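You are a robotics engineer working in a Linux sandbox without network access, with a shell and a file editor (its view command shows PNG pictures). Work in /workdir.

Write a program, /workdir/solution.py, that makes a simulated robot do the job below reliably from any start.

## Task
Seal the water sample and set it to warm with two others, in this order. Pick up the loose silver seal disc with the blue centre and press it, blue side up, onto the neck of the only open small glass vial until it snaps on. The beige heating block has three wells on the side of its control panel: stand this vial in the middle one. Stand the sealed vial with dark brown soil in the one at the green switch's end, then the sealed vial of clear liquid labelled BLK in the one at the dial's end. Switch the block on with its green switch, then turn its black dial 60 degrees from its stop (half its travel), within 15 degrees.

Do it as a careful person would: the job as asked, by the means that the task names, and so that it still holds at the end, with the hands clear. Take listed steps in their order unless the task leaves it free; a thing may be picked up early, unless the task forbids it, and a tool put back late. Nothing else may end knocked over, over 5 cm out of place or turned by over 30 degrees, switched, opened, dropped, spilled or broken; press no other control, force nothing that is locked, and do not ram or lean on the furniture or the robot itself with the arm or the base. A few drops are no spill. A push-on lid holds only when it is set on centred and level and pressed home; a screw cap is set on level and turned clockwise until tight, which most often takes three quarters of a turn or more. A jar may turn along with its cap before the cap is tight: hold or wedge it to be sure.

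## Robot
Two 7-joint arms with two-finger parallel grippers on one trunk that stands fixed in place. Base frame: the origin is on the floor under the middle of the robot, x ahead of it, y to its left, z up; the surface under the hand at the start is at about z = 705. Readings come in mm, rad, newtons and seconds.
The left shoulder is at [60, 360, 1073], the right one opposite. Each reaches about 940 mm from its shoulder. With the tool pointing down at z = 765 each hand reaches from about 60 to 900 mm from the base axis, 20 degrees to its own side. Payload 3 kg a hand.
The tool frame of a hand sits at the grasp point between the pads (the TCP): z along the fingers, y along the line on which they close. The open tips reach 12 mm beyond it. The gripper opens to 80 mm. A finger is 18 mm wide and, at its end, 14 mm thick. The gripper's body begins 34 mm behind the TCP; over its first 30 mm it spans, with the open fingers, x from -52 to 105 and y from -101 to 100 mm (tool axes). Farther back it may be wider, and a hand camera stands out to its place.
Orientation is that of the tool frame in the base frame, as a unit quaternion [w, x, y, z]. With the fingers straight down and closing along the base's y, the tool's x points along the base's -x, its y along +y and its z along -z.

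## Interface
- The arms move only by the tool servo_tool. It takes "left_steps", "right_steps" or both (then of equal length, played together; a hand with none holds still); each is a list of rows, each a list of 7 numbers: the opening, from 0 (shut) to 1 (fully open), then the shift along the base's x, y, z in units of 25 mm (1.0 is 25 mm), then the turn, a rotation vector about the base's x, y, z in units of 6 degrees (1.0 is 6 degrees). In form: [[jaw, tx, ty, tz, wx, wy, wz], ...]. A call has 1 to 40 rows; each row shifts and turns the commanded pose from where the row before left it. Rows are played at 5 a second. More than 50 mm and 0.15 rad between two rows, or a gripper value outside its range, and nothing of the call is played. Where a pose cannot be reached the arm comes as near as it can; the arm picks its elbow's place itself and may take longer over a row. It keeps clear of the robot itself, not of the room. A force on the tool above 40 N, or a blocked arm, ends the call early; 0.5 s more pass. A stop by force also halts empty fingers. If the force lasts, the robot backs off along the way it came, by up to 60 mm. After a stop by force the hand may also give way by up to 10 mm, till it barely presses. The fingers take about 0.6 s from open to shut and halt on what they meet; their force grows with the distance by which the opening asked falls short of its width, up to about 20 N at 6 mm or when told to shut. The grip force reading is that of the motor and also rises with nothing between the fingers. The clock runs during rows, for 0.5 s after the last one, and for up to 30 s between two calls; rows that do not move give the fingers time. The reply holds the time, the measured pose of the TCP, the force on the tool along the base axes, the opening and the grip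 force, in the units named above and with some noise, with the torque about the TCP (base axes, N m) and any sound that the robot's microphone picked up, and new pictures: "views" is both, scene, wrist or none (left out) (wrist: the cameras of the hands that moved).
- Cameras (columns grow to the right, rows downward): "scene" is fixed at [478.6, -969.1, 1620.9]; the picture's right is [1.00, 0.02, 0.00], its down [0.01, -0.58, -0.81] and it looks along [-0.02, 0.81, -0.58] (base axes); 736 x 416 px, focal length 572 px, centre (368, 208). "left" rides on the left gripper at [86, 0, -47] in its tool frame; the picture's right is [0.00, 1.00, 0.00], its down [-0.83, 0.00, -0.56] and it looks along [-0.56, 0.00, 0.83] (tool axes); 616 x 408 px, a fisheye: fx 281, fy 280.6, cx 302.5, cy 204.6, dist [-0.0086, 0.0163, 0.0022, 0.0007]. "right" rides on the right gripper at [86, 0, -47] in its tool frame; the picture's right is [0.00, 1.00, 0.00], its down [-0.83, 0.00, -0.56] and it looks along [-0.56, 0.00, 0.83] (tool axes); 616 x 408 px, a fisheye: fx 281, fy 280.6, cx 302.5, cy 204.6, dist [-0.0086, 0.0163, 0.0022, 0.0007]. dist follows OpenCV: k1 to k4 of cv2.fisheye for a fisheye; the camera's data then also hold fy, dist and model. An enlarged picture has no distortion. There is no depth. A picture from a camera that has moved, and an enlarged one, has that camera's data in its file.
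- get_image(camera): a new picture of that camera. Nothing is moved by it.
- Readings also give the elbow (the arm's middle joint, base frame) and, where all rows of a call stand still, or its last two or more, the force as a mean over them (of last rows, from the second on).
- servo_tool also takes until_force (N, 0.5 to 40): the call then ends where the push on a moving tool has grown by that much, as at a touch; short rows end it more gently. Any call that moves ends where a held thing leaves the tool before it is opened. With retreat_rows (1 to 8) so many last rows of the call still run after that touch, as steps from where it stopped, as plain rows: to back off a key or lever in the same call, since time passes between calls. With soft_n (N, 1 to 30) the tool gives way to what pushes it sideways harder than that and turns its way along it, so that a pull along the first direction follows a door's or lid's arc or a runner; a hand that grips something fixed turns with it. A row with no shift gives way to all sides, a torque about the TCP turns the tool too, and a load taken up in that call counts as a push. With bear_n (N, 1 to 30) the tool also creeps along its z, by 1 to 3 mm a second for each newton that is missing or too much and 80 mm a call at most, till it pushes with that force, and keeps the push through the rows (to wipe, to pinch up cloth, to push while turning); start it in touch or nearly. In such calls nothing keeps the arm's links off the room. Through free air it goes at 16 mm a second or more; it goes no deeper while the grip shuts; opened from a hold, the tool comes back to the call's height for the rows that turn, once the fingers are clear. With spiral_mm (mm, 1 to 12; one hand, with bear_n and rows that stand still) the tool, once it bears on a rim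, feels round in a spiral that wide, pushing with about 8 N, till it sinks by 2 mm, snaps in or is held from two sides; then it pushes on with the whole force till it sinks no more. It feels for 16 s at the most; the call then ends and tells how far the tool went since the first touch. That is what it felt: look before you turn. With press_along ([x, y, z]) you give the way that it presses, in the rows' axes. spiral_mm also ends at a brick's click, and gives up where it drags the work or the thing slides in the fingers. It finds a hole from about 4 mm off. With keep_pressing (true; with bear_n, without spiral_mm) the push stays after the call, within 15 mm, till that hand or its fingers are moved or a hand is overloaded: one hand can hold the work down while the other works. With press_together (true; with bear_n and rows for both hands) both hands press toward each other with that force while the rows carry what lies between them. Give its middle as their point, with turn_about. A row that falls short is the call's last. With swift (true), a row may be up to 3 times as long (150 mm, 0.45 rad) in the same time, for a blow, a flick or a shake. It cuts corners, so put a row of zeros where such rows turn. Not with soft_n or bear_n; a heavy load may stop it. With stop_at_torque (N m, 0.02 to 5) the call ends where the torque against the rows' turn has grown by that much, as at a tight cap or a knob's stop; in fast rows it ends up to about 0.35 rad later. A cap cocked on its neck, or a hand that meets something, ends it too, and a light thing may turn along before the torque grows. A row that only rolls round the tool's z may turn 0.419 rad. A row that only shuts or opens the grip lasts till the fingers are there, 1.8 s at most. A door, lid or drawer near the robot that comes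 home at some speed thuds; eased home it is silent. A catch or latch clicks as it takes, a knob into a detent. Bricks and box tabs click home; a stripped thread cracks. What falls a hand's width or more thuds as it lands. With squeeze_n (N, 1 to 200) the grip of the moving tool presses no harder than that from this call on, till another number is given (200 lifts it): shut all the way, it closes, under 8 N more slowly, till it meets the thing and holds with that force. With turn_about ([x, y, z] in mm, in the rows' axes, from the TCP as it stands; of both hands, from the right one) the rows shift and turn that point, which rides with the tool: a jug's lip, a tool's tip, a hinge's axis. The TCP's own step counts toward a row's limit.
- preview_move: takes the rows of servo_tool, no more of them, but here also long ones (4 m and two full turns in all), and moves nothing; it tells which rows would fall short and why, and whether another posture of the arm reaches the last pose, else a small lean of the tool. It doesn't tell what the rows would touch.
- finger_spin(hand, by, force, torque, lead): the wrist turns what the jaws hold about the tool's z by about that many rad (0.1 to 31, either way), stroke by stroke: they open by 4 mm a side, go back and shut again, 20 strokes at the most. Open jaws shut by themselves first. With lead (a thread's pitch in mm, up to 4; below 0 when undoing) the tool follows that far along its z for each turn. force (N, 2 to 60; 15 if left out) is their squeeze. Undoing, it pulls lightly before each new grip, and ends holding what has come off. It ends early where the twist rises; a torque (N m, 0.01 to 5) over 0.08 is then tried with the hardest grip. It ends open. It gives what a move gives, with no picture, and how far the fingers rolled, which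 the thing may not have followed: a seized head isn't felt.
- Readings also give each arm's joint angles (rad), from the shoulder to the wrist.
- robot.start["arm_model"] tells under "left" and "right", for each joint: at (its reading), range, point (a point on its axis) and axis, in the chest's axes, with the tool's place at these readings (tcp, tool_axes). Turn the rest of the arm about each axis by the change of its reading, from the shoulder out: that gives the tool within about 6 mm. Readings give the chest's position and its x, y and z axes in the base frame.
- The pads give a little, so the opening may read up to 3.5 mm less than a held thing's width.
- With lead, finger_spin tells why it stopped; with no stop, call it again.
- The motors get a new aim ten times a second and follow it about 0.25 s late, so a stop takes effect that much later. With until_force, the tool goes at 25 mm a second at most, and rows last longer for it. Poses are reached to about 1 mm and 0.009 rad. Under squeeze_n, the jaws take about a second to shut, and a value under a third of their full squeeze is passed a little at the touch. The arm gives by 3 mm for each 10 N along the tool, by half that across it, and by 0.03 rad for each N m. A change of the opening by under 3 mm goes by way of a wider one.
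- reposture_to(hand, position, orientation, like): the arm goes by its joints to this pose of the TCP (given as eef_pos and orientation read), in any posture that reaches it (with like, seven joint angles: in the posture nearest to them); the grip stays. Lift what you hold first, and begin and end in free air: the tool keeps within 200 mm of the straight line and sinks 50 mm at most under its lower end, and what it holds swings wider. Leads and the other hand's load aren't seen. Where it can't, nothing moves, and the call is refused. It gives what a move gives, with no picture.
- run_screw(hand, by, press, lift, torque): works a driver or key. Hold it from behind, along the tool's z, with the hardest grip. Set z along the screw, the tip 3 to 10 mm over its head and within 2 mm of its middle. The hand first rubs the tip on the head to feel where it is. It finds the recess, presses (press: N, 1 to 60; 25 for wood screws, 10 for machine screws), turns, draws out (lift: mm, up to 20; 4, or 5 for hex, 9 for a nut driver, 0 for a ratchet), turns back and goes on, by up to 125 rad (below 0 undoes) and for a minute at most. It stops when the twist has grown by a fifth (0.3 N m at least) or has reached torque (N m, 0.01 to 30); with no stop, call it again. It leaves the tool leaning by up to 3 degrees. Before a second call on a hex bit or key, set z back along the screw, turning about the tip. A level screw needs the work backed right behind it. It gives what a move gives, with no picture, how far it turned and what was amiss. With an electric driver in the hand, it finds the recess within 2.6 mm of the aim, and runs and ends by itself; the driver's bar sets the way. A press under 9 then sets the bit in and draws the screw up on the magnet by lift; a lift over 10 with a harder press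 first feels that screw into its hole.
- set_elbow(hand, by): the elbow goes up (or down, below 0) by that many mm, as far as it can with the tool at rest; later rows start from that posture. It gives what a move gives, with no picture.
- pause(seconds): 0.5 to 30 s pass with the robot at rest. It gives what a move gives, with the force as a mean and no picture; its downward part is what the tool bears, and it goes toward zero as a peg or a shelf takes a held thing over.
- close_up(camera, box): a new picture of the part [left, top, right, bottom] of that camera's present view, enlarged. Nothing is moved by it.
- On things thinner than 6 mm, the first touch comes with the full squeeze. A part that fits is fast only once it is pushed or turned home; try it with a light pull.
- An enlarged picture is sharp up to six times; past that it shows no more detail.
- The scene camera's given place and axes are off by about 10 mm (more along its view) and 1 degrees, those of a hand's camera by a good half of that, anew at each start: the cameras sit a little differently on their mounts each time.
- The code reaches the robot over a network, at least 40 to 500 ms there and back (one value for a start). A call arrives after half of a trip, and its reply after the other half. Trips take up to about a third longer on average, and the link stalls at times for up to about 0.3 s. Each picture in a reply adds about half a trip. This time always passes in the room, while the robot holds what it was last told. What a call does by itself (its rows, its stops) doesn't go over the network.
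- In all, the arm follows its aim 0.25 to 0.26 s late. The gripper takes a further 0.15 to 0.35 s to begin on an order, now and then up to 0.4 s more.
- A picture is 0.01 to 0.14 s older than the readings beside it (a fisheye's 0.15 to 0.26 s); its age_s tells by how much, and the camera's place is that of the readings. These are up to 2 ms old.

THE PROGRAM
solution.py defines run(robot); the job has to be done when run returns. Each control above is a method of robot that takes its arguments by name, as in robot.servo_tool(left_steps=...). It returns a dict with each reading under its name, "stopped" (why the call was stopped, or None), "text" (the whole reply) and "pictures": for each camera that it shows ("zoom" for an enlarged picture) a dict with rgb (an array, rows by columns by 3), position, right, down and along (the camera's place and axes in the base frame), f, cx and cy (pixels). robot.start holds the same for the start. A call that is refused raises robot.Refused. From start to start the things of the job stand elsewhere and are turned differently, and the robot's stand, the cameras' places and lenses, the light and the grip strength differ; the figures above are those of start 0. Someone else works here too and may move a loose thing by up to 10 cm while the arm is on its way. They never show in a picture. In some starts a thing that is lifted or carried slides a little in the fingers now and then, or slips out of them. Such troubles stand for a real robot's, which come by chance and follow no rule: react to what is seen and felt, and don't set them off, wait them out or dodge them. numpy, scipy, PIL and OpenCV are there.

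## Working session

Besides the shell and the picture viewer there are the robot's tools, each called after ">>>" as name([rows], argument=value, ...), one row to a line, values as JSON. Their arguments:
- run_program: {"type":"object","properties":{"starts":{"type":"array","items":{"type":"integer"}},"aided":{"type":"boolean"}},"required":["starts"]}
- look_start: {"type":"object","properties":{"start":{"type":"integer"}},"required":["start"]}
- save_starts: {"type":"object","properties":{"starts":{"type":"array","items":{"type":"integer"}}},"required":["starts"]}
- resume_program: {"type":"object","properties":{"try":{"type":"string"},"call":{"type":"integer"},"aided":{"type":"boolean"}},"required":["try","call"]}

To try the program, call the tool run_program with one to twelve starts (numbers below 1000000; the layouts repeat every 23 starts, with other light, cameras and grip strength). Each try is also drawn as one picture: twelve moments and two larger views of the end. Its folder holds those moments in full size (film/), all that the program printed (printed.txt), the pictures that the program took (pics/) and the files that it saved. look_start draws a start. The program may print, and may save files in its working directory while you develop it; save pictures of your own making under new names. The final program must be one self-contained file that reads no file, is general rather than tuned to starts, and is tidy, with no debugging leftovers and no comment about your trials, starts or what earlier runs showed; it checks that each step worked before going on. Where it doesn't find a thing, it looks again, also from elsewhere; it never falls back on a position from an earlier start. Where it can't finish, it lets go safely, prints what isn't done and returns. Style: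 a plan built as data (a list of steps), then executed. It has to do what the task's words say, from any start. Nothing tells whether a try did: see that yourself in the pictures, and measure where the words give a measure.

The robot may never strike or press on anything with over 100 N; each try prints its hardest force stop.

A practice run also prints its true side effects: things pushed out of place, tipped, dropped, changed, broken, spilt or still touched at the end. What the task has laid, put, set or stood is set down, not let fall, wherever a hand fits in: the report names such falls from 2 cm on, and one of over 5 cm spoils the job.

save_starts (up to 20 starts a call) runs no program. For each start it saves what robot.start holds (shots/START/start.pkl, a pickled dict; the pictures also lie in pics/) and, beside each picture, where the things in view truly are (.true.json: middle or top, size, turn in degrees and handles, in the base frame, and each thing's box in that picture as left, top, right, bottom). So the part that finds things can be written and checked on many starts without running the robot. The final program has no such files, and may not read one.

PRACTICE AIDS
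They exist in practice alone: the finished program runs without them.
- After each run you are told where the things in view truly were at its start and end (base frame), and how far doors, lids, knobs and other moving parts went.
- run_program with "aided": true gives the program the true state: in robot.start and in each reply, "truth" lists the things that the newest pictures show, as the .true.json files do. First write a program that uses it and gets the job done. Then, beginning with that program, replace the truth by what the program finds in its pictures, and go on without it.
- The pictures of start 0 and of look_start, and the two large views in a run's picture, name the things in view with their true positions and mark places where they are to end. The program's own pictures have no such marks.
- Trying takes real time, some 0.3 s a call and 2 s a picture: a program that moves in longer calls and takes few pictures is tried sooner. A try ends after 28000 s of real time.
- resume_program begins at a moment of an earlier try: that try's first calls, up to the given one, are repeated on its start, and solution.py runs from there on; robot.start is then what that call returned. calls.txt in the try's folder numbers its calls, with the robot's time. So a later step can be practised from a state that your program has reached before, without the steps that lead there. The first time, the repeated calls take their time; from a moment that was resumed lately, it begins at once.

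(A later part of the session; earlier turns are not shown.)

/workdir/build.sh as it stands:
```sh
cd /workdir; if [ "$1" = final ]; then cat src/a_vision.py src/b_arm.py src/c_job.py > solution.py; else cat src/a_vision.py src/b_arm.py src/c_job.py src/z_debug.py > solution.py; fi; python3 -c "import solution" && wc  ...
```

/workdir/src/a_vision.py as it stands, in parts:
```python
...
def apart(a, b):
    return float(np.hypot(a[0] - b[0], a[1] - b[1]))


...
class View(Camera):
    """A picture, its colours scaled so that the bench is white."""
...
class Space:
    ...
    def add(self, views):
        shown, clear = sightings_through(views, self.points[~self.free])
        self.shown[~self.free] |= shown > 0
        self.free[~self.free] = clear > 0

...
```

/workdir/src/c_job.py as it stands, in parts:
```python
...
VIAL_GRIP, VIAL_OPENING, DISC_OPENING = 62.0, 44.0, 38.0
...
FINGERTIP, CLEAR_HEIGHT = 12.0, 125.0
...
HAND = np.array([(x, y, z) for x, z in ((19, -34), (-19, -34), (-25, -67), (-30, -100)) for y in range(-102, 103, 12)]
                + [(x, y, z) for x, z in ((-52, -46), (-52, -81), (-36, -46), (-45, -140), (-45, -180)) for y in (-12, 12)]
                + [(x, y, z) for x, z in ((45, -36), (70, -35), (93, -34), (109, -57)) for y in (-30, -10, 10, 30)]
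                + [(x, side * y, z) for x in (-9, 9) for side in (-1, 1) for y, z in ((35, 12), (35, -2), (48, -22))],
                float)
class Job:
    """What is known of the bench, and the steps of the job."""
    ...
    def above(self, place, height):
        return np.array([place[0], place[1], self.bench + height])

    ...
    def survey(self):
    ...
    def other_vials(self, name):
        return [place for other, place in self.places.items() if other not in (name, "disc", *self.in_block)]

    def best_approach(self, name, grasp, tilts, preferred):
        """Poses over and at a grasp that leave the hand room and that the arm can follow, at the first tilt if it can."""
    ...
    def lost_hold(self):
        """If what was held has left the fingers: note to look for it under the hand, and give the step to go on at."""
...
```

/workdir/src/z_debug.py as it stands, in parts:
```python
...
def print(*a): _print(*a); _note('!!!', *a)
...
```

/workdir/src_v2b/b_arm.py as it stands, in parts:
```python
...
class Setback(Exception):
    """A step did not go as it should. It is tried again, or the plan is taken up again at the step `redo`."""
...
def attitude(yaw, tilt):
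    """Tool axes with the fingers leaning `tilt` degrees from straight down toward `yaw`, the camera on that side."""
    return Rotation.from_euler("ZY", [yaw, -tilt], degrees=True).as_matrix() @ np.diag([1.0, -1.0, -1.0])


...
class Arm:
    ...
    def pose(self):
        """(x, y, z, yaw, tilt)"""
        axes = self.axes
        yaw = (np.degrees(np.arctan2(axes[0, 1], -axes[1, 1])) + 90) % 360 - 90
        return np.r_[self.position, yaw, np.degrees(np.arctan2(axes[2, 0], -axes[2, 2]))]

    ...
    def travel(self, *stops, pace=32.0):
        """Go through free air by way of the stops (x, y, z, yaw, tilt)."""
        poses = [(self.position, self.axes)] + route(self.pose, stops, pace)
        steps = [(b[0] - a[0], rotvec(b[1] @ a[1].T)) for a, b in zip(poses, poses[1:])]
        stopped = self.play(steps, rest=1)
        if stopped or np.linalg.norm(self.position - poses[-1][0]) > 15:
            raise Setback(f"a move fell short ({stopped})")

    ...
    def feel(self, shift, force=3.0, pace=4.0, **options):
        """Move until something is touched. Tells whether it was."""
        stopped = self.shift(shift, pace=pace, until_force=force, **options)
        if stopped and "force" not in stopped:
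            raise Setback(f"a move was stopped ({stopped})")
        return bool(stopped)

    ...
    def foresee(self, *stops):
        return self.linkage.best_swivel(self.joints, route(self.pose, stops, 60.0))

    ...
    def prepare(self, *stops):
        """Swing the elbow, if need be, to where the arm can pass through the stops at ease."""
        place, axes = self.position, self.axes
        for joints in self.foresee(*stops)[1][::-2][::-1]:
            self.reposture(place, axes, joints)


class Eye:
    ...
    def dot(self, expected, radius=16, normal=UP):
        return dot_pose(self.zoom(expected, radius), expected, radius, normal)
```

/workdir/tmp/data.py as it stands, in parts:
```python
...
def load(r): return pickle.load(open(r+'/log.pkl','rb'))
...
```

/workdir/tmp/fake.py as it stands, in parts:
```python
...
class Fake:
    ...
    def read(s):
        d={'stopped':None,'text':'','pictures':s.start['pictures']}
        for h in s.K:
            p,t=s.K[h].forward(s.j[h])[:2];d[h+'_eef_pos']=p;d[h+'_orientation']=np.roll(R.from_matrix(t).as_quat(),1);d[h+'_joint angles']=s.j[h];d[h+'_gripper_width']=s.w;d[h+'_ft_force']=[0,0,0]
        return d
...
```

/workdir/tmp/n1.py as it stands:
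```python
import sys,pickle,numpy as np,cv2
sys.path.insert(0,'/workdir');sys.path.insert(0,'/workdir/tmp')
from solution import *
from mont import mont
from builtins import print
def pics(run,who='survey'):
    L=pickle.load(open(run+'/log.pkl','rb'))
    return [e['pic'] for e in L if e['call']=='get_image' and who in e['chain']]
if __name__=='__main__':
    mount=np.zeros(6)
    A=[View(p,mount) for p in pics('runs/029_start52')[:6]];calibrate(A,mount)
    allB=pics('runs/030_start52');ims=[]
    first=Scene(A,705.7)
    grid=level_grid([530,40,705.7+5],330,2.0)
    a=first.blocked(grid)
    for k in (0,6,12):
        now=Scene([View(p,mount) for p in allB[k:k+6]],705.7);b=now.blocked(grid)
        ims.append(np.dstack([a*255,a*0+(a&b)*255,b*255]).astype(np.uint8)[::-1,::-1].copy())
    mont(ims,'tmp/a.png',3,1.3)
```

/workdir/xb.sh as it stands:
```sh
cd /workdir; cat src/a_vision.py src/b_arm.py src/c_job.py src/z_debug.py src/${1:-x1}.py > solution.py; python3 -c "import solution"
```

```bash
cd /workdir; sed -n 1,330p src/c_job.py
```

```text
# Poses (x, y, z, yaw, tilt) that show the whole bench from many sides.
SURVEY = [(470, 190, 990, 180, 19), (490, -100, 990, 180, 19), (440, -150, 900, 135, 0),
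          (420, -90, 960, 95, 32), (440, 130, 940, 70, 5), (370, 40, 990, 15, 19)]
BENCH_MIDDLE, BENCH_RIGHT = np.array([[480.0, 20.0], [420.0, -200.0]])
LOOKING_ROUND = [(-85, 95, 0), (-95, -95, 0), (10, 0, 0)]
BLOCK_VIEWS = [(690, 100, 975, 10, 32), (650, 170, 990, 10, 38), (660, 40, 990, 5, 38)]
READY, ASIDE, PARKED, HANDOVER = (480, 130, 1030), (430, 270, 1080), (380, -500, 1080), (450, 0, 1000)
# Postures of the left arm, as joint angles: at work, and when it hands something over.
ELBOW_INWARD, GIVING = (2.2, 0.7, -1.85, 2.3, 0.75, 1.2, -0.05), (2.35, 0.15, -1.8, 2.45, 1.65, 0.95, -0.7)
VIAL_TILT, STEEP_TILT, FALLEN_TILT, PANEL_TILT = 40.0, 10.0, -20.0, 35.0
VIAL_GRIP, VIAL_OPENING, DISC_OPENING = 62.0, 44.0, 38.0
DISC_SQUEEZE, DIAL_SQUEEZE, FULL_SQUEEZE = 5.0, 7.5, 200.0
FINGERTIP, CLEAR_HEIGHT = 12.0, 125.0

# Points on the lower side of the open hand, in the tool frame.
HAND = np.array([(x, y, z) for x, z in ((19, -34), (-19, -34), (-25, -67), (-30, -100)) for y in range(-102, 103, 12)]
                + [(x, y, z) for x, z in ((-52, -46), (-52, -81), (-36, -46), (-45, -140), (-45, -180)) for y in (-12, 12)]
                + [(x, y, z) for x, z in ((45, -36), (70, -35), (93, -34), (109, -57)) for y in (-30, -10, 10, 30)]
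                + [(x, side * y, z) for x in (-9, 9) for side in (-1, 1) for y, z in ((35, 12), (35, -2), (48, -22))],
                float)


class Job:
    """What is known of the bench, and the steps of the job."""

    def __init__(self, robot):
        self.robot = robot
        self.arm, self.other = Arm(robot, "left"), Arm(robot, "right")
        self.eye = Eye(self.arm)
        self.bench = BENCH_GUESS
        self.first_scene = self.scene = self.space = None
        self.places = {}
        self.capped, self.in_block = False, []
        self.mouth, self.heading = None, 0.0
        self.held = None
        self.attempt, self.bumps = 0, []

    # ---------------------------------------------------------------- moving and looking

    def above(self, place, height):
        return np.array([place[0], place[1], self.bench + height])

    def rise(self):
        """Lift the hand, and what it holds, over everything that stands on the bench."""
        pose = self.arm.pose
        height = self.bench + CLEAR_HEIGHT + (VIAL_GRIP if self.held and self.held["name"] != "disc" else 30)
        if pose[2] < height - 5:
            self.arm.travel((*pose[:2], height, *pose[3:]), pace=20)

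    def go(self, *stops, then=(), pace=32.0):
        """Go over the bench by way of the stops, in a posture that also suits the poses that come `then`."""
        self.rise()
        self.arm.prepare(*stops, *then)
        self.arm.travel(*stops, pace=pace)

    def views_from(self, poses):
        views = []
        for index, pose in enumerate(poses):
            self.go(pose, then=poses[index + 1:index + 3])
            views.append(self.eye.look())
        self.eye.white = np.median([view.white for view in views], axis=0)
        return views

    def survey_poses(self):
        offset = np.array([(0, 0, 0), (-35, 30, 20), (35, -30, -20), (0, 0, 40)][self.attempt % 4] + (0, 0))
        return [pose + offset for pose in SURVEY]

    def survey(self):
        views = self.views_from(self.survey_poses())
        if calibrate(views, self.eye.mount) > 0.6:
            self.eye.mount[:] = 0
            raise Setback("the views of the bench do not agree")
        space = Space(self.above(BENCH_MIDDLE, 0), views)
        tops = [dot[2] for dot in Scene(views, self.bench).dots if dot[2] > self.bench + 50 and space.hemmed_in(dot) < 0.5]
        if not tops:
            raise Setback("no sealed vial stands free on the bench")
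        self.bench = float(np.median(tops)) - SEALED_TOP
        self.first_scene, self.space, self.places = Scene(views, self.bench), Space(self.above(BENCH_MIDDLE, 0), []), {}
        missing = {"disc", "water", "soil", "blank"} - self.recognise(self.first_scene, BENCH_MIDDLE, BENCH_REACH)
        if missing and self.attempt < 2:
            raise Setback("not found: " + ", ".join(sorted(missing)))

    def recognise(self, scene, centre, half_size):
        """Note where the scene shows the things of the job. Gives the names of those that it shows."""
        self.scene = scene
        self.space.add(scene.views)
        dots = [dot for dot in scene.dots if self.space.hemmed_in(dot) < 0.75]
        lying = [dot for dot in dots if abs(dot[2] - self.bench - DOT_RISE) < 5]
        standing = [(dot, scene.brownness(dot)) for dot in dots if abs(dot[2] - self.bench - SEALED_TOP) < 5]
        unsure = [dot for dot, brown in standing if brown is None]
        standing = sorted((pair for pair in standing if pair[1] is not None), key=lambda pair: pair[1])
        clear = [dot for dot, brown in standing if brown < -0.02]
        choices = {"soil": [dot for dot, brown in standing[::-1] if brown >= -0.02], "blank": clear, "water": clear}
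        for name in set(choices) & set(self.places):
            choices[name] = choices[name] + [dot for dot in unsure if apart(dot, self.places[name]) < 12]
        if not self.capped:
            on_vial = [dot for dot in dots if "water" in self.places and apart(dot, self.places["water"]) < 12]
            unsealed = [place for place in scene.open_vials(centre, half_size) if self.space.hemmed_in(place) < 0.4]
            choices.update(disc=lying + on_vial, water=unsealed)
        wanted = [name for name in choices if name not in self.in_block and not (self.held and self.held["name"] == name)]
        pairs = [(apart(place, self.places[name]) + 40 * rank * (name == "water" and not self.capped)
                  if name in self.places else 150 + rank, name, place)
                 for name in wanted for rank, place in enumerate(choices[name])]
        found = {}
        for cost, name, place in sorted(pairs, key=lambda pair: pair[0]):
            if name not in found and cost < 190 and all(apart(place, other) > 15 for other in found.values()):
                found[name] = place
        self.places.update(found)
        return set(found)

    def find(self, name):
        """Look round where a thing was last seen and, failing that, over the whole bench. Gives its place or None."""
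        if name in self.places:
            centre = self.above(np.clip(self.places[name][:2], (360, -190), (600, 220)), 250)
            for yaw in (30, 60, 90, 120):
                poses = [(*(centre + rotation_z(np.radians(yaw)) @ offset), yaw, 19) for offset in LOOKING_ROUND]
                if self.arm.foresee(*poses)[0] < 1:
                    break
            if name in self.recognise(Scene(self.views_from(poses), self.bench), self.places[name], 140):
                return self.places[name]
            del self.places[name]
        self.recognise(Scene(self.views_from(self.survey_poses()), self.bench), BENCH_MIDDLE, BENCH_REACH)
        return self.places.get(name)

    def find_block(self):
        view = self.views_from([BLOCK_VIEWS[self.attempt % len(BLOCK_VIEWS)]])[0]
        found = find_wells(view, self.bench)
        if found is None or green_spot(view, found[0] + rotation_z(found[1]) @ SWITCH, found[1]) is None:
            raise Setback("the heating block is not to be seen")
        self.mouth, self.heading = found
        self.space.add([view])
        self.go((*self.on_block((-45, 0, 85)), self.block_yaw, VIAL_TILT), then=[self.staging(WELLS[0])])
        found = refine_wells([self.eye.zoom(self.on_block(WELLS.mean(0)), 75)], self.mouth, self.heading)
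        self.arm.travel(self.staging(WELLS[0]))
        if found is None:
            raise Setback("the wells are not clear to see")
        self.mouth, self.heading = found

    def on_block(self, offset):
        return self.mouth + rotation_z(self.heading) @ np.asarray(offset, float)

    @property
    def block_yaw(self):
        return float(np.degrees(self.heading))

    # ---------------------------------------------------------------- taking things up

    def other_vials(self, name):
        return [place for other, place in self.places.items() if other not in (name, "disc", *self.in_block)]

    def best_approach(self, name, grasp, tilts, preferred):
        """Poses over and at a grasp that leave the hand room and that the arm can follow, at the first tilt if it can."""
        gaps = self.space.gaps(self.other_vials(name), grasp)

        def merit(way):
            yaw, tilt = way
            room = np.minimum(gaps(grasp + HAND @ attitude(yaw, tilt).T), 25)
            bumps = sum(abs(yaw - pose[3]) < 25 and abs(tilt - pose[4]) < 5 for pose in self.bumps)
            return (3 * min(room.min(), 12) + 0.5 * room.min() + 2 * room.mean() - 0.08 * abs(yaw - preferred)
                    - 30 * (tilt != tilts[0]) - 40 * bumps)

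        best = (-np.inf, None)
        for way in sorted(((yaw, tilt) for tilt in tilts for yaw in range(-40, 251, 10)), key=merit, reverse=True):
            if merit(way) > best[0]:
                poses = (*self.above(grasp, CLEAR_HEIGHT + VIAL_GRIP if self.held else CLEAR_HEIGHT + 35), *way), (*grasp, *way)
                strain = self.arm.foresee(*poses)[0]
                if strain < 1.7:
                    best = max(best, (merit(way) - 40 * max(strain - 1, 0), poses), key=lambda choice: choice[0])
        if best[1] is None:
            raise Setback(f"the arm cannot reach the {name}'s place")
        return best[1]

    def come_down(self, goal):
        """Lower the open hand round a thing, noting the pose if it meets something."""
        if self.arm.feel(goal - self.arm.position, 4, 5):
            self.bumps.append(self.arm.pose)
            raise Setback("the hand met something on its way down")

    def confirm(self, name, dot, radius, slack):
        """Look closely at a thing's dot, which is to be level and within `slack` of where it was."""
        seen = self.eye.dot(dot, radius)
        if seen is None or apart(seen[0], dot) > slack or abs(seen[0][2] - dot[2]) > 6 or seen[1][2] < 0.97:
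            raise Setback(f"the {name} is no longer where it was")
        self.places[name] = seen[0]
        return seen

    def lost_hold(self):
        """If what was held has left the fingers: note to look for it under the hand, and give the step to go on at."""
        if self.held is None:
            return None
        self.arm.play([], rest=3)
        if self.arm.width > 15:
            return None
        name, self.held = self.held["name"], None
        self.places[name] = self.arm.position
        if name == "disc":
            return Job.take_disc
        if min(apart(self.arm.position, self.on_block(well)) for well in WELLS) > 25:
            return Job.take_vial
        self.in_block.append(name)
        return Job.check_well

    def gauge(self):
        """Measure how the held thing sits in the fingers now: its dot and its axis, in the tool frame."""
        arm, held = self.arm, self.held
        for radius in (14, 40) if arm.width > 15 else ():
            seen = self.eye.dot(arm.position + arm.axes @ held["dot"], radius, arm.axes @ held["axis"])
            if seen is not None:
                held["dot"], held["axis"] = (seen[0] - arm.position) @ arm.axes, seen[1] @ arm.axes
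                return
        raise Setback(f"the {held['name']} is not to be seen in the fingers")

    def shut_on(self, name, dot, normal, widths, squeeze):
        arm = self.arm
        arm.grip(0, squeeze_n=squeeze)
        if not widths[0] < arm.width < widths[1]:
            arm.grip(VIAL_OPENING)
            raise Setback(f"the fingers did not close on the {name}")
        self.held = {"name": name, "dot": (dot - arm.position) @ arm.axes, "axis": normal @ arm.axes,
                     "skew": (normal - UP) @ arm.axes, "from": arm.pose}
        self.bumps = []

    def take_disc(self):
        """Take the disc by its edge, from the bench or from the open vial."""
        arm, dot = self.arm, self.find("disc")
        if dot is None:
            raise Setback("the disc is not to be seen")
        on_vial = dot[2] > self.bench + 50
        height = SEALED_TOP if on_vial else DOT_RISE
        dot = self.above(dot, height)
        over, grasp = self.best_approach("disc", self.above(dot, height + FINGERTIP), [0, VIAL_TILT], 110)
        point = np.array([-6.5 * (grasp[4] > 0), 0, FINGERTIP - DOT_RISE])
        arm.opening = DISC_OPENING
        self.go(over, then=[grasp])
        dot = self.above(self.confirm("disc", dot, 30, 10)[0], height)
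        arm.travel((*self.above(dot, 120 if on_vial else 100), *grasp[3:]))
        self.come_down(dot + 12 * UP - arm.axes @ point)
        upturned = half_hidden(self.eye.zoom(dot, 16), dot)
        dot = dot if upturned else self.confirm("disc", dot, 16, 6)[0]
        arm.settle(dot + (0 if on_vial else 6) * UP, point, 0.6)
        if not on_vial and not arm.feel(-12 * UP, pace=1.5):
            raise Setback("the fingertips did not meet the bench")
        self.shut_on("disc", *((dot, -UP) if upturned else self.confirm("disc", dot, 14, 4)), (17, 24), DISC_SQUEEZE)

    def lift_disc(self):
        """Lift the disc. Unless it is held squarely and blue side up, lay it on a free place, to take it anew."""
        self.rise()
        if self.held["from"][4] > 10:
            self.move_to_free_place(FINGERTIP, self.held["from"][4])
            raise Setback("it has been laid on a free place, for a better hold", Job.take_disc)
        if self.held["axis"][2] > 0:
            self.turn_disc_over()
            raise Setback("it lay blue side down and has been turned over", Job.take_disc)

    def turn_disc_over(self):
        """Pass the disc to the other hand, which takes it from the blue side and lays it on a free place."""
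        arm, other = self.arm, self.other
        place = self.space.free_place(self.other_vials("disc"), BENCH_RIGHT)
        arm.reposture(HANDOVER, attitude(-90, 60) @ rotation_z(np.pi / 2), GIVING)
        disc, along = arm.position + arm.axes @ (self.held["dot"] * (1, 0, 1)), arm.axes[:, 2]
        other.opening = DISC_OPENING
        other.travel((*(disc + 150 * along + 60 * UP), 90, 90), (*(disc + 50 * along), 90, 120))
        other.settle(disc + 22 * along, tolerance=1.0)
        other.feel(-15 * along, pace=2.0)
        other.grip(0, squeeze_n=DISC_SQUEEZE)
        arm.grip(DISC_OPENING)
        self.held, self.places["disc"] = None, place
        try:
            arm.shift(-70 * along)
            arm.reposture(ASIDE, attitude(180, 0), ELBOW_INWARD)
            other.travel((*self.above(place, 260), 120, 0), (*self.above(place, 120), 180, 0))
            other.feel(self.above(place, FINGERTIP + 12) - other.position, 4, 5)
            other.feel(-18 * UP, 2.0, 1.5)
        except (Setback, self.robot.Refused) as trouble:
            raise Setback(f"the other hand did not lay it down: {trouble}", Job.take_disc) from None
        finally:
            other.grip(DISC_OPENING)
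            other.travel((*other.position[:2], self.bench + 260, *other.pose[3:]), (*PARKED, 180, 0))

    def take_vial(self, name):
        arm, dot = self.arm, self.find(name)
        arm.opening = VIAL_OPENING
        if dot is None:
            self.take_fallen(name)
            return
        dot = self.above(dot, SEALED_TOP)
        over, grasp = self.best_approach(name, self.above(dot, VIAL_GRIP), [VIAL_TILT, STEEP_TILT], 50)
        self.go(over, then=[grasp])
        dot = self.confirm(name, dot, 25, 10)[0]
        arm.travel((*(dot + 36 * UP), *grasp[3:]), pace=15)
        dot = self.confirm(name, dot, 16, 6)[0]
        grasp = dot - (SEALED_TOP - VIAL_GRIP) * UP
        self.come_down(grasp)
        arm.settle(grasp, tolerance=0.6)
        self.shut_on(name, *self.confirm(name, dot, 14, 4), (19, 25), FULL_SQUEEZE)
        if name == "water" and self.last_sound() == "pop":
            self.let_go()
            raise Setback("the disc has come loose", Job.press_disc)

    def take_fallen(self, name):
        """Take a vial that lies on the bench, with its cap on the camera's side of the hand."""
        arm = self.arm

        def facing(along):
            return np.clip((np.degrees(np.arctan2(along[1], along[0])) + 80) % 360 - 80, -60, 260), FALLEN_TILT

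        for middle, along in self.scene.fallen_vials(self.first_scene, BENCH_MIDDLE):
            self.go((*self.above(middle + 70 * along, CLEAR_HEIGHT + 35), *facing(along)))
            seen = self.eye.dot(middle + SEALED_TOP / 2 * along, 30, along)
            if seen is not None and seen[1] @ along > 0.85:
                break
        else:
            raise Setback(f"the {name} vial is not to be seen")
        dot, along = self.above(seen[0], VIAL_RADIUS), unit(seen[1] * (1, 1, 0))
        grasp = dot - 20 * along + 4.5 * UP
        arm.opening = 2 * VIAL_RADIUS + 10
        self.go((*self.above(grasp, CLEAR_HEIGHT + 35), *facing(along)), then=[(*grasp, *facing(along))])
        self.come_down(grasp + 30 * UP)
        seen = self.eye.dot(dot, 16, along)
        if seen is None:
            raise Setback(f"the {name} vial is no longer where it lay")
        grasp = self.above(seen[0], VIAL_RADIUS) - 20 * along + 4.5 * UP
        arm.settle(grasp + 28 * UP, tolerance=0.8)
        self.come_down(grasp)
        self.shut_on(name, seen[0], along, (19, 25), FULL_SQUEEZE)

    def lift_vial(self):
        """Lift the vial. Unless it is held as the wells call for, stand it on a free place, to take it anew."""
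```

```bash
cd /workdir; sed -n 331,620p src/c_job.py; cat src/z_debug.py src/x1.py src/x2.py src/x3.py
```

```text
        grasped, tilt = self.held["dot"], self.held["from"][4]
        self.rise()
        self.gauge()
        if abs(tilt - VIAL_TILT) > 10 or (np.linalg.norm(self.held["dot"] - grasped) > 11 and self.attempt < 3):
            self.move_to_free_place(SEALED_TOP - 20, tilt + 90 if tilt < FALLEN_TILT / 2 else tilt)
            raise Setback("it has been stood on a free place, for a better hold", Job.take_vial)

    def move_to_free_place(self, height, tilt):
        name = self.held["name"]
        place = self.space.free_place(self.other_vials(name), BENCH_MIDDLE)
        self.go((*self.above(place, CLEAR_HEIGHT + VIAL_GRIP), 60, 20))
        self.held["from"] = np.array(self.best_approach(name, self.above(place, height), [tilt], 40)[1])
        self.let_go()
        self.places[name] = place

    # ---------------------------------------------------------------- sealing

    def last_sound(self):
        return next((sound for sound in reversed(self.arm.sounds) if sound in ("snap", "pop")), None)

    def locate_rim(self):
        """Look at the open vial from two sides, ending straight over it."""
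        arm = self.arm
        yaw = self.held["from"][3] + (0, 0, -35, 35)[self.attempt % 4]
        rim = self.above(self.places["water"], RIM_TOP)
        aside = attitude(yaw, 0) @ (-10, 55, 0)
        aside *= np.sign(aside[:2] @ (BENCH_MIDDLE - rim[:2]) + 1e-6)
        self.go((*(rim + aside + 58 * UP), yaw, 0), then=[(*rim, yaw, 0)])
        first = self.eye.zoom(rim, 26)
        rim = find_rim(first, rim, 13)
        if rim is None:
            return None
        self.places["water"] = rim
        arm.travel((*(rim + 38 * UP), yaw, 0), pace=20)
        second = self.eye.zoom(rim, 18)
        again = find_rim(second, rim, 5)
        if again is None or apart(rim, again) > 3:
            return None
        return refine_rim([first, second], (rim + again) / 2, 3.0, 0.35)

    def set_disc_on(self):
        """Set the disc lightly on the open vial and open the fingers."""
        arm = self.arm
        rim = self.locate_rim() if "water" in self.places else None
        if rim is None and self.find("water") is not None:
            rim = self.locate_rim()
        if rim is None:
            raise Setback("the open vial is not to be seen")
        self.places["water"] = rim
        self.gauge()
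        lean = np.cross(arm.axes @ (self.held["axis"] - self.held["skew"]), UP)
        if np.linalg.norm(lean) > 0.05:
            arm.shift(turn=lean)
        arm.settle(rim + (DOT_RISE + 6) * UP, self.held["dot"], 0.4)
        self.gauge()
        arm.settle(rim + (DOT_RISE + 6) * UP, self.held["dot"], 0.6)
        if not arm.feel(-10 * UP, 2.0, 1.0):
            raise Setback("the disc did not meet the vial")
        arm.grip(28)
        self.held, self.capped = None, True
        del self.places["disc"]

    def press_disc(self):
        """Press on the disc's middle with the shut fingertips, until it is heard to snap on."""
        if self.last_sound() == "snap":
            return
        arm, rim = self.arm, self.above(self.places["water"], RIM_TOP)
        arm.travel((*arm.position[:2], rim[2] + 36, arm.pose[3], 0), (*(rim + 36 * UP), arm.pose[3], 0), pace=10)
        seen = self.eye.dot(rim + DOT_RISE * UP) or self.eye.dot(rim + DOT_RISE * UP, 25)
        if seen is None or apart(seen[0], rim) > 3 or self.attempt % 3 == 2:
            self.capped = False
            self.places["disc"] = rim
            raise Setback("the disc does not sit right on the vial", Job.take_disc)
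        arm.grip(0, squeeze_n=FULL_SQUEEZE)
        arm.settle(seen[0] + (FINGERTIP + 7) * UP, tolerance=0.6)
        arm.feel(-14 * UP, 9 + 3 * (self.attempt % 3), 0.8)
        arm.shift(12 * UP, pace=3)
        arm.opening = DISC_OPENING
        if self.last_sound() != "snap":
            raise Setback("the disc has not snapped on")

    # ---------------------------------------------------------------- the heating block

    def staging(self, well):
        return (*self.on_block(well + (-110, 0, 25 + VIAL_GRIP)), self.block_yaw + 10, VIAL_TILT)

    def upright_vial(self):
        """Gauge the held vial and tilt the hand so that it hangs upright. Gives its foot in the tool frame."""
        arm = self.arm
        for _ in range(3):
            self.gauge()
            axis = unit((self.held["axis"] - self.held["skew"]) * (1, 0, 1))
            error = np.arcsin(np.cross(arm.axes @ axis, UP) @ arm.axes[:, 1])
            if abs(error) > 0.5:
                raise Setback("the vial has turned too far in the fingers")
            if abs(error) < 0.015:
                break
            arm.shift(turn=error * arm.axes[:, 1])
        return self.held["dot"] - SEALED_TOP * axis

    def lower_into(self, mouth, foot):
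        """Lower the held vial into a well, feeling round if it meets the edge."""
        arm = self.arm
        offsets = np.r_[np.zeros((1, 3)), level_circle(np.zeros(3), 1.4, 5), level_circle(np.zeros(3), 2.8, 8)]

        def depth():
            return mouth[2] - (arm.position + arm.axes @ foot)[2]

        for offset in offsets:
            arm.settle(mouth + offset + 3.5 * UP, foot, 0.45)
            arm.feel(-(WELL_DEPTH + 9) * UP, pace=3.0)
            if 6 < depth() < WELL_DEPTH - 3.5:
                arm.feel(-(WELL_DEPTH + 5 - depth()) * UP, 8, 2.0, soft_n=2)
            if depth() >= WELL_DEPTH - 3.5:
                return
            arm.shift((max(depth(), 0) + 6) * UP)
            foot = self.upright_vial()
        raise Setback("the vial does not go into its well")

    def stand_vial(self, well, swing):
        """Stand the held vial in a well, the hand swung so that its fingers pass the vial in the middle."""
        arm, yaw = self.arm, self.block_yaw + swing
        self.go(self.staging(well))
        foot = self.upright_vial()
        tilt = arm.pose[4]
        hover = self.on_block(well) + 20 * UP - attitude(yaw, tilt) @ foot
        self.go((*arm.position[:2], max(hover[2], arm.position[2]), yaw, tilt), (*hover, yaw, tilt), pace=20,
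                then=[(*(hover - (20 + WELL_DEPTH) * UP), yaw, tilt), self.staging(well)])
        found = refine_wells([self.eye.zoom(self.on_block(WELLS[3]), 70)], self.mouth, self.heading, WELLS[3:],
                             shift_only=True)
        if found is None:
            raise Setback("the wells are not clear to see")
        self.lower_into(found[0] + rotation_z(self.heading) @ well, self.upright_vial())
        arm.grip(2 * VIAL_RADIUS + 5.5)
        self.in_block.append(self.held["name"])
        self.held = None
        arm.shift(-30 * arm.axes[:, 2] + 8 * UP, pace=6)
        arm.shift(25 * UP, rest=1)

    def check_well(self, well):
        """See that a vial stands in the well, on its floor."""
        arm, top = self.arm, self.on_block(well) + (SEALED_TOP - WELL_DEPTH) * UP
        if self.attempt:
            arm.travel((*self.on_block(well + (-40, 12 * (-1) ** self.attempt, 90)), self.block_yaw, 30), pace=20)
        seen = self.eye.dot(top)
        arm.travel(self.staging(well))
        if seen is None or apart(seen[0], top) > 7 or abs(seen[0][2] - top[2]) > 5:
            if self.attempt % 3 < 2:
                raise Setback("the vial is not to be seen in its well")
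            self.in_block.pop()
            raise Setback("the vial is not in its well", Job.take_vial)

    def face_panel(self, control):
        """Hold the hand before and over a control, where the camera sees it."""
        pose = (*self.on_block(control + (-44, 0, 65)), self.block_yaw, PANEL_TILT)
        over = (*pose[:2], self.bench + CLEAR_HEIGHT + 35, *pose[3:])
        if apart(self.arm.position, pose) > 30:
            self.go(over, then=[pose, (*self.on_block(control), *pose[3:])], pace=22)
        self.arm.travel(pose, pace=22)

    def is_on(self):
        return display_lit(self.eye.look(), self.on_block(DISPLAY), self.heading)

    def switch_on(self):
        """Press the upper half of the rocker with the edge of one fingertip."""
        arm = self.arm
        inward = rotation_z(self.heading) @ PANEL_IN
        arm.opening = DISC_OPENING
        self.face_panel(SWITCH)
        if self.is_on():
            return
        if green_spot(self.eye.zoom(self.on_block(SWITCH), 30), self.on_block(SWITCH), self.heading) is None:
            raise Setback("the green switch is not to be seen")
        upper_half = self.on_block(SWITCH + (5 + (0, 2, -1.5, 3)[self.attempt % 4]) * PANEL_UP)
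        arm.settle(upper_half - 12 * inward, (8, -DISC_OPENING / 2 - 6, FINGERTIP), 0.6)
        arm.feel(20 * inward, 7 + 2 * self.attempt, 1.0)
        arm.shift(-15 * inward)
        self.face_panel(SWITCH)
        if not self.is_on():
            raise Setback("the display has not lit up")

    def read_dial(self):
        dial = self.on_block(DIAL)
        for aside in (0, 15, -15):
            self.face_panel(DIAL + (0, aside, 0))
            angle = pointer_angle(self.eye.zoom(self.on_block(DIAL - 15 * PANEL_IN), 26), dial, self.heading)
            if angle is not None and abs(angle) < np.radians(70):
                return angle
        raise Setback("the dial's pointer is not to be seen")

    def set_dial(self):
        """Turn the pointer, in short strokes, to straight up: the middle of its travel."""
        arm = self.arm
        inward = rotation_z(self.heading) @ PANEL_IN
        arm.opening = DISC_OPENING
        for _ in range(3):
            remaining = -self.read_dial()
            if abs(remaining) < np.radians(5):
                return
            strokes = int(abs(remaining) / np.radians(33)) + 1
            stroke = remaining / strokes * inward
            grasp = self.on_block(DIAL) - 20.5 * inward
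            arm.shift(turn=-stroke / 2)
            arm.settle(grasp - 21 * inward, tolerance=0.6)
            arm.feel(21 * inward, 4)
            arm.settle(grasp, tolerance=1.0)
            for count in range(strokes):
                if count:
                    arm.shift(turn=-stroke)
                arm.grip(0, squeeze_n=DIAL_SQUEEZE)
                if 14 < arm.width < 28:
                    arm.shift(turn=stroke)
                arm.grip(DISC_OPENING)
            arm.shift(-26 * inward)
            arm.shift(turn=-stroke / 2)
        raise Setback("the dial does not come to its middle")

    # ---------------------------------------------------------------- beginning and end

    def make_room(self):
        self.other.travel((*PARKED, *self.other.pose[3:]))
        self.arm.reposture(READY, attitude(180, 0), ELBOW_INWARD)

    def let_go(self):
        """Set down what is held where it was taken up, and open the fingers."""
        arm = self.arm
        if self.held and arm.width > 15 and np.linalg.norm(arm.position - self.held["from"][:3]) > 3:
            origin = self.held["from"]
            self.go((*self.above(origin, CLEAR_HEIGHT + VIAL_GRIP), *origin[3:]), then=[origin])
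            arm.feel(origin[:3] - 15 * UP - arm.position)
        arm.grip(VIAL_OPENING)
        self.held = None

    def withdraw(self):
        self.go((*READY, 30, 19))


Step = namedtuple("Step", "words action thing details", defaults=(None, ()))


def stand_in_well(name, vial, place, well, swing):
    return [Step(f"pick up {vial}", Job.take_vial, name, (name,)),
            Step(f"lift {vial}", Job.lift_vial, name),
            Step(f"stand {vial} in {place}", Job.stand_vial, name, (well, swing)),
            Step(f"check {place}", Job.check_well, name, (well,))]


PLAN = [
    Step("move the arms to their places", Job.make_room),
    Step("find the disc and the vials", Job.survey),
    Step("find the heating block", Job.find_block),
    Step("pick up the disc", Job.take_disc),
    Step("lift the disc, blue side up", Job.lift_disc),
    Step("set the disc on the open vial", Job.set_disc_on),
    Step("press the disc until it snaps on", Job.press_disc),
    *stand_in_well("water", "the water vial", "the middle well", WELLS[0], 0),
    *stand_in_well("soil", "the soil vial", "the well at the switch's end", WELLS[1], -10),
    *stand_in_well("blank", "the BLK vial", "the well at the dial's end", WELLS[2], 12),
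    Step("switch the block on", Job.switch_on),
    Step("turn the dial by 60 degrees", Job.set_dial),
    Step("take the hand clear", Job.withdraw),
]
ATTEMPTS = 7


def run(robot):
    job, index, setbacks = Job(robot), 0, [0] * len(PLAN)
    while index < len(PLAN) and max(setbacks) < ATTEMPTS:
        step, job.attempt = PLAN[index], setbacks[index]
        try:
            step.action(job, *step.details)
            index += 1
        except (Setback, robot.Refused) as trouble:
            print(f"{step.words}: {trouble}")
            setbacks[index] += 1
            redo = job.lost_hold() or getattr(trouble, "redo", None) or step.action
            index = next(i for i, other in enumerate(PLAN) if other.action is redo and other.thing in (step.thing, None))
    if index < len(PLAN):
        for action in (job.let_go, job.withdraw):
            try:
                action()
            except (Setback, robot.Refused) as trouble:
                print(trouble)
        print("Not done: " + "; ".join(step.words for step in PLAN[index:]))


# ---- debug tail
import pickle as _pk, sys as _sys, traceback as _tb
np.set_printoptions(precision=1, suppress=True, linewidth=170)
_LOG = []; _TXT = []
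def _note(*a): _TXT.append(' '.join(str(x) for x in a))
class _Spy:
    def __init__(s, r): s._r = r; s.start = r.start; s.Refused = r.Refused; s.n = 0
    def __getattr__(s, name):
        f = getattr(s._r, name)
        def g(**k):
            s.n += 1
            fr = _sys._getframe(1); chain = []
            while fr and len(chain) < 5:
                if fr.f_code.co_name not in ('play', 'carry_out', '_run0', 'run', 'h', '<listcomp>') and fr.f_code.co_filename == g.__code__.co_filename: chain.append(fr.f_code.co_name)
                fr = fr.f_back
            r = f(**k)
            pics = r.get('pictures') or {}
            _LOG.append(dict(n=s.n, call=name, chain=chain, pic=next(iter(pics.values()), None), reply={a: b for a, b in r.items() if a != 'pictures'}))
            if 'left_eef_pos' in r:
                extra = [l for l in r['text'].split('\n') if 'heard' in l]
                H = 'right' if 'right_steps' in k or k.get('hand') == 'right' else 'left'
                _note(s.n, 'R:' * (H == 'right') + '<'.join(chain[:3]), 't%.0f' % r['clock'], np.array(r[H + '_eef_pos']), 'F', np.array(r[H + '_ft_force']), 'w', r[H + '_gripper_width'], 'el %.0f' % r[H + '_elbow'][1], (r['stopped'] or '').replace('the force on the tool changed by as much as was asked', 'TOUCH').split('; the commanded')[0].replace('stopped in ', '').replace(' (left hand)', ''), *extra)
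            else: _note(s.n, name, '<'.join(chain[:3]))
            return r
        return g
def _wrap(owner, name, show):
    get = (lambda n: owner[n]) if isinstance(owner, dict) else (lambda n: getattr(owner, n))
    f = get(name)
    def h(*a, **k):
        r = f(*a, **k); t = show(r, *a)
        if not (name == 'best_swivel' and t[0] <= 1): _note('    =', name, t)
        return r
    if isinstance(owner, dict): owner[name] = h
    else: setattr(owner, name, h)
_G = globals()
_wrap(_G, 'dot_pose', lambda r, *a: r and (r[0].round(2).tolist(), np.degrees(r[1][:2]).round(1).tolist()))
_wrap(_G, 'refine_rim', lambda r, *a: r if r is None else r.round(2).tolist())
_wrap(_G, 'refine_wells', lambda r, *a: r and (r[0].round(2).tolist(), round(float(np.degrees(r[1])), 2)))
_wrap(_G, 'calibrate', lambda r, v, m: (round(r, 2), m[:3], np.degrees(m[3:])))
_wrap(Scene, 'fallen_vials', lambda r, *a: r[::2])
_wrap(_G, 'half_hidden', lambda r, *a: r)
_wrap(_G, 'pointer_angle', lambda r, *a: r and round(float(np.degrees(r)), 1))
_wrap(Job, 'recognise', lambda r, j, sc, *a: (round(j.bench, 1), {k: j.places[k].round().tolist() for k in r}, [(round(float(d[2]) - j.bench, 1), round(j.space.hemmed_in(d), 2), round(sc.brownness(d) or 9, 2)) for d in sc.dots]))
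_wrap(Job, 'best_approach', lambda r, *a: r[0][3:])
_wrap(Linkage, 'best_swivel', lambda r, k, j, p: (round(float(k.strain(j, p)), 2), round(float(r[0]), 2), len(r[1])))
_wrap(Job, 'gauge', lambda r, j: (j.held['dot'].round(2).tolist(), np.degrees(j.held['axis'] - j.held['skew']).round(1).tolist()))
_run0 = run
_print = print
def print(*a): _print(*a); _note('!!!', *a)
def run(robot):
    try: _run0(_Spy(robot))
    except Exception: print(_tb.format_exc()[-900:])
    finally:
        open('trace.txt', 'w').write('\n'.join(_TXT) + '\n'); _pk.dump(_LOG, open('log.pkl', 'wb'))

def run(robot, _run=run):
    import pickle
    st=robot.start
    s0=pickle.load(open('/workdir/shots/0/start.pkl','rb'))
    if 'arm_model' not in st: st['arm_model']=s0['arm_model']
    arm=Arm(robot,'left');arm.shift(200*UP,pace=25)
    st.update({k:v for k,v in arm.reply.items() if k!='pictures'})
    st['pictures']=robot.get_image(camera='left')['pictures']
    del PLAN[7:]
    _run(robot)

def _drop(job, well=None, swing=None):
    arm = job.arm; rng = np.random.default_rng(int(arm.reply['clock'] * 100))
    goal = np.array(job.staging(WELLS[0])); pose = arm.pose
    f = rng.uniform(0.0, 0.45)
    if job.held['name'] == 'blank': f = rng.uniform(0.0, 0.9)
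    mid = pose + f * (goal - pose); mid[2] = pose[2]
    job.go(mid)
    v = unit((goal - pose)[:3] * (1, 1, 0)) * rng.uniform(0, 25)
    arm.opening = 34; arm.play([(v, np.zeros(3))] * 4); arm.grip(0)
    print('dropped', job.held['name'], 'at', arm.position, arm.sounds[-2:])
    job.in_block.append(job.held['name']); job.held = None
def _end(job):
    job.attempt = 0
    def survey(): job.views_from(job.survey_poses())
    survey()
def run(robot, _run=run):
    PLAN[:] = [s._replace(action=_drop) if s.action is Job.stand_vial else s for s in PLAN if s.action not in (Job.check_well, Job.switch_on, Job.set_dial, Job.withdraw)] + [Step('end', _end)]
    _run(robot)

def run(robot, _run=run):
    first = [True]; orig = Job.lift_disc
    def lift_disc(job):
        if first[0]: first[0] = False; job.held['axis'] = -job.held['axis']
        orig(job)
    Job.lift_disc = lift_disc
    PLAN[4] = PLAN[4]._replace(action=lift_disc)
    del PLAN[7:]
    _run(robot)
```

```bash
cd /workdir; cat tmp/n8.py; cat tmp/n7.py; ls runs | tail -12
```

```text
from n1 import *
import types
np.set_printoptions(precision=1,suppress=True)
run='runs/032_start52'
L=pickle.load(open(run+'/log.pkl','rb'));G=[e for e in L if e['call']=='get_image']
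st=pickle.load(open('shots/0/start.pkl','rb'));job=Job(types.SimpleNamespace(start=st));mount=job.eye.mount
job.views_from=lambda poses:[View(e['pic'],mount) for e in G[:6]]
job.survey();job.space.add([View(e['pic'],mount) for e in G[6:10]])
g=job.above(job.places['disc'],12);gaps=job.space.gaps(job.other_vials('disc'),g)
for yaw in range(-40,251,20):
    r=np.minimum(gaps(g+HAND@attitude(yaw,0).T),25);print(yaw,r.min().round(1),r.mean().round(1),(r<2).sum(),r[-12:].min().round(1),end=' | ')
v=View([e for e in L if e['n']==29][0]['pic'],mount,np.median([x.white for x in job.scene.views],0))
print([(l,[(p.round(),a) for p,a in blue_dots(v,l)]) for l in (.42,.28,.19,.13)],np.pi*(DOT_RADIUS*v.focal[0]/np.linalg.norm(v.position-g))**2)
# replay recognition and approach choice on logged pictures
from n1 import *
import glob,time,types
from multiprocessing import Pool
import solution as S
def one(run):
    L=pickle.load(open(run+'/log.pkl','rb'));G=[e for e in L if e['call']=='get_image']
    st=pickle.load(open('shots/0/start.pkl','rb'));job=Job(types.SimpleNamespace(start=st));mount=job.eye.mount
    job.views_from=lambda poses:[View(e['pic'],mount) for e in G[:6]]
    try: job.survey()
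    except Setback as e: return run,str(e)
    job.space.add([View(G[6]['pic'],mount)]);out=[];F=[e for e in G if 'find' in e['chain']]
    for i in range(0,len(F)-2,3):
        e=F[i+2];ch=e['chain']
        name='disc' if 'take_disc' in ch else None
        if not name and 'take_vial' not in ch: continue
        sc=Scene([View(x['pic'],mount) for x in F[i:i+3]],job.bench)
        nxt=next(x for x in L if x['n']>e['n'] and x['chain'][:1]==['travel'] and 'left_eef_pos' in x['reply']);pos=nxt['reply']['left_eef_pos']
        if not name:
            job.capped=True;job.places.pop('disc',None);name=min(job.places,key=lambda k:apart(job.places[k],pos))
        if apart(job.places[name],pos)>30: continue
        if name not in job.recognise(sc,job.places[name],140): out.append(name+' MISSED');continue
        job.arm.reply=next(x for x in L if x['n']==e['n']-1)['reply']
        g=job.above(job.places[name],12 if name=='disc' else 62);t=time.time()
        over,gr=job.best_approach(name,g,[0] if name=='disc' else [40,10],110 if name=='disc' else 50);t=time.time()-t
        gap=job.space.gaps(job.other_vials(name),g)(g+HAND@attitude(*gr[3:]).T).min()
        job.arm.reply=nxt['reply']
        out.append(f'{name[0]} {gr[3]}/{gr[4]} gap {gap:.0f} (was {job.arm.pose[3]:.0f})'+(f' {t:.0f}s' if t>3 else ''))
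        if name!='disc': job.in_block.append(name)
    return run[5:],'; '.join(out)
with Pool(4) as P:
    for r in P.map(one,sorted(glob.glob('runs/02[679]_start*'))): print(*r)
029_start50
029_start51
029_start52
029_start53
030_start52
031_start0
031_start1
031_start2
032_start52
033_start0
034_start6
035_start52
```

```bash
cd /workdir; python3 - <<'E'
import re
p='src/c_job.py';s=open(p).read()
old=s[s.index('    def best_approach('):s.index('    def lost_hold(')]
new='''    def best_approach(self, arm, name, grasp, tilts, preferred):
        """Poses over and at a grasp that leave the hand room and that the arm can follow; the first tilt is best."""
        gaps = self.space.gaps(self.other_vials(name), grasp)
        failed = [pose for pose in self.failed if apart(pose, grasp) < 15]
        over = self.above(grasp, CLEAR_HEIGHT + (VIAL_GRIP if self.held else 35))

        def merit(way):
            yaw, tilt = way
            room = np.minimum(gaps(grasp + HAND @ attitude(yaw, tilt).T), 25)
            failures = sum(abs(yaw - pose[3]) < 25 and abs(tilt - pose[4]) < 5 for pose in failed)
            return (3 * min(room.min(), 12) + 0.5 * room.min() + 2 * room.mean() - 5 * np.sum(room < 4)
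                    - 0.08 * abs(yaw - preferred) - 30 * (tilt != tilts[0]) - 40 * failures)

        best = (-np.inf, None)
        for way in sorted(((yaw, tilt) for tilt in tilts for yaw in range(-40, 251, 10)), key=merit, reverse=True):
            if merit(way) > best[0]:
                poses = (*over, *way), (*grasp, *way)
                strain = arm.foresee(*poses)[0]
                if strain < 1.7:
                    best = max(best, (merit(way) - 40 * max(strain - 1, 0), poses), key=lambda choice: choice[0])
        if best[1] is None:
            raise Setback(f"the arm cannot reach the {name}'s place")
        return best[1]

    def come_down(self, goal):
        """Lower the open hand round a thing, noting the pose if it meets something."""
        if self.arm.feel(goal - self.arm.position, 4, 5):
            self.failed.append(self.arm.pose)
            raise Setback("the hand met something on its way down")

    def confirm(self, name, dot, radius, slack):
        """Look closely at a thing's dot, which is to be level and within `slack` of where it was."""
        seen = self.eye.dot(dot, radius)
        if seen is None or apart(seen[0], dot) > slack or abs(seen[0][2] - dot[2]) > 6 or seen[1][2] < 0.97:
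            self.failed.append(self.arm.pose)
            raise Setback(f"the {name} is not to be seen where it was")
        self.places[name] = seen[0]
        return seen

'''
s=s.replace(old,new)
s=s.replace("self.attempt, self.bumps = 0, []","self.attempt, self.failed = 0, []").replace("        self.bumps = []\n","        self.failed = []\n")
s=s.replace('self.best_approach("disc", self.above(dot','self.best_approach(arm, "disc", self.above(dot').replace('self.best_approach(name, self.above(dot','self.best_approach(arm, name, self.above(dot').replace('self.best_approach(name, self.above(place','self.best_approach(self.arm, name, self.above(place')
s=s.replace('''            other.travel((*self.above(place, 260), 120, 0), (*self.above(place, 120), 180, 0))
''','''            other.travel((*self.above(place, 260), 120, 0))
            over, down = self.best_approach(other, "disc", self.above(place, FINGERTIP), [0], 160)
            other.prepare(over, down)
            other.travel(over)
''')
open(p,'w').write(s)
E
sh build.sh; cat > tmp/n8.py <<'E'
from n1 import *
import types
np.set_printoptions(precision=1,suppress=True)
for run in ('runs/032_start52','runs/035_start52'):
    L=pickle.load(open(run+'/log.pkl','rb'));G=[e for e in L if e['call']=='get_image']
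    st=pickle.load(open('shots/0/start.pkl','rb'));job=Job(types.SimpleNamespace(start=st));mount=job.eye.mount
    job.views_from=lambda poses:[View(e['pic'],mount) for e in G[:6]]
    job.survey();job.space.add([View(e['pic'],mount) for e in G[6:10]])
    g=job.above(job.places['disc'],12);gaps=job.space.gaps(job.other_vials('disc'),g);print(g)
    for tilt in (0,40):
        for yaw in range(-40,251,20):
            r=np.minimum(gaps(g+HAND@attitude(yaw,tilt).T),25);print(yaw,r.min().round(),r.mean().round(),(r<4).sum(),end=' | ')
        print()
    job.arm.reply=next(x for x in L if x['n']==G[9]['n']-1)['reply']
    print(job.best_approach(job.arm,'disc',g,[0,40],110))
E
cd tmp; cat n1.py | head -20; cd ..; python3 tmp/n8.py
```

```text
1457 solution.py
import sys,pickle,numpy as np,cv2
sys.path.insert(0,'/workdir');sys.path.insert(0,'/workdir/tmp')
from solution import *
from mont import mont
from builtins import print
def pics(run,who='survey'):
    L=pickle.load(open(run+'/log.pkl','rb'))
    return [e['pic'] for e in L if e['call']=='get_image' and who in e['chain']]
if __name__=='__main__':
    mount=np.zeros(6)
    A=[View(p,mount) for p in pics('runs/029_start52')[:6]];calibrate(A,mount)
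    allB=pics('runs/030_start52');ims=[]
    first=Scene(A,705.7)
    grid=level_grid([530,40,705.7+5],330,2.0)
    a=first.blocked(grid)
    for k in (0,6,12):
        now=Scene([View(p,mount) for p in allB[k:k+6]],705.7);b=now.blocked(grid)
        ims.append(np.dstack([a*255,a*0+(a&b)*255,b*255]).astype(np.uint8)[::-1,::-1].copy())
    mont(ims,'tmp/a.png',3,1.3)
[595.5 -36.2 716.4]
-40 0.0 17.0 24 | -20 0.0 18.0 16 | 0 0.0 18.0 21 | 20 0.0 18.0 18 | 40 0.0 16.0 25 | 60 0.0 16.0 26 | 80 0.0 18.0 19 | 100 0.0 18.0 20 | 120 0.0 17.0 21 | 140 0.0 17.0 19 | 160 0.0 17.0 13 | 180 0.0 15.0 23 | 200 0.0 16.0 19 | 220 0.0 16.0 25 | 240 0.0 17.0 22 | 
-40 0.0 20.0 13 | -20 0.0 21.0 4 | 0 2.0 22.0 3 | 20 0.0 20.0 7 | 40 0.0 20.0 12 | 60 0.0 18.0 22 | 80 0.0 16.0 23 | 100 0.0 15.0 28 | 120 0.0 15.0 31 | 140 0.0 14.0 37 | 160 0.0 13.0 40 | 180 0.0 11.0 39 | 200 0.0 13.0 38 | 220 0.0 15.0 33 | 240 0.0 16.0 22 | 
((np.float64(595.4792465233846), np.float64(-36.224973781837086), np.float64(864.4290978616513), 0, 40), (np.float64(595.4792465233846), np.float64(-36.224973781837086), np.float64(716.4290978616513), 0, 40))
[595.6 -36.3 717.7]
-40 0.0 17.0 22 | -20 0.0 18.0 17 | 0 0.0 18.0 19 | 20 0.0 18.0 15 | 40 0.0 17.0 26 | 60 0.0 16.0 25 | 80 0.0 18.0 19 | 100 0.0 18.0 19 | 120 0.0 18.0 21 | 140 0.0 17.0 19 | 160 0.0 17.0 15 | 180 0.0 16.0 23 | 200 0.0 16.0 16 | 220 0.0 16.0 22 | 240 0.0 17.0 20 | 
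-40 0.0 20.0 13 | -20 0.0 21.0 5 | 0 2.0 22.0 2 | 20 0.0 20.0 6 | 40 0.0 19.0 14 | 60 0.0 18.0 23 | 80 0.0 16.0 24 | 100 0.0 15.0 29 | 120 0.0 15.0 30 | 140 0.0 14.0 38 | 160 0.0 13.0 39 | 180 0.0 12.0 40 | 200 0.0 13.0 36 | 220 0.0 15.0 33 | 240 0.0 16.0 25 | 
((np.float64(595.553270239838), np.float64(-36.28298023477388), np.float64(865.7203976914504), 0, 40), (np.float64(595.553270239838), np.float64(-36.28298023477388), np.float64(717.7203976914504), 0, 40))
```

```bash
cd /workdir; sh xb.sh x1; head -3 runs/035_start52/calls.txt; ls runs/029_start52 | head
```

```text
1 4.0 s servo_tool
2 8.2 s reposture_to
3 10.1 s servo_tool
calls.txt
film
film.png
log.pkl
pics
printed.txt
solution.py
trace.txt
```

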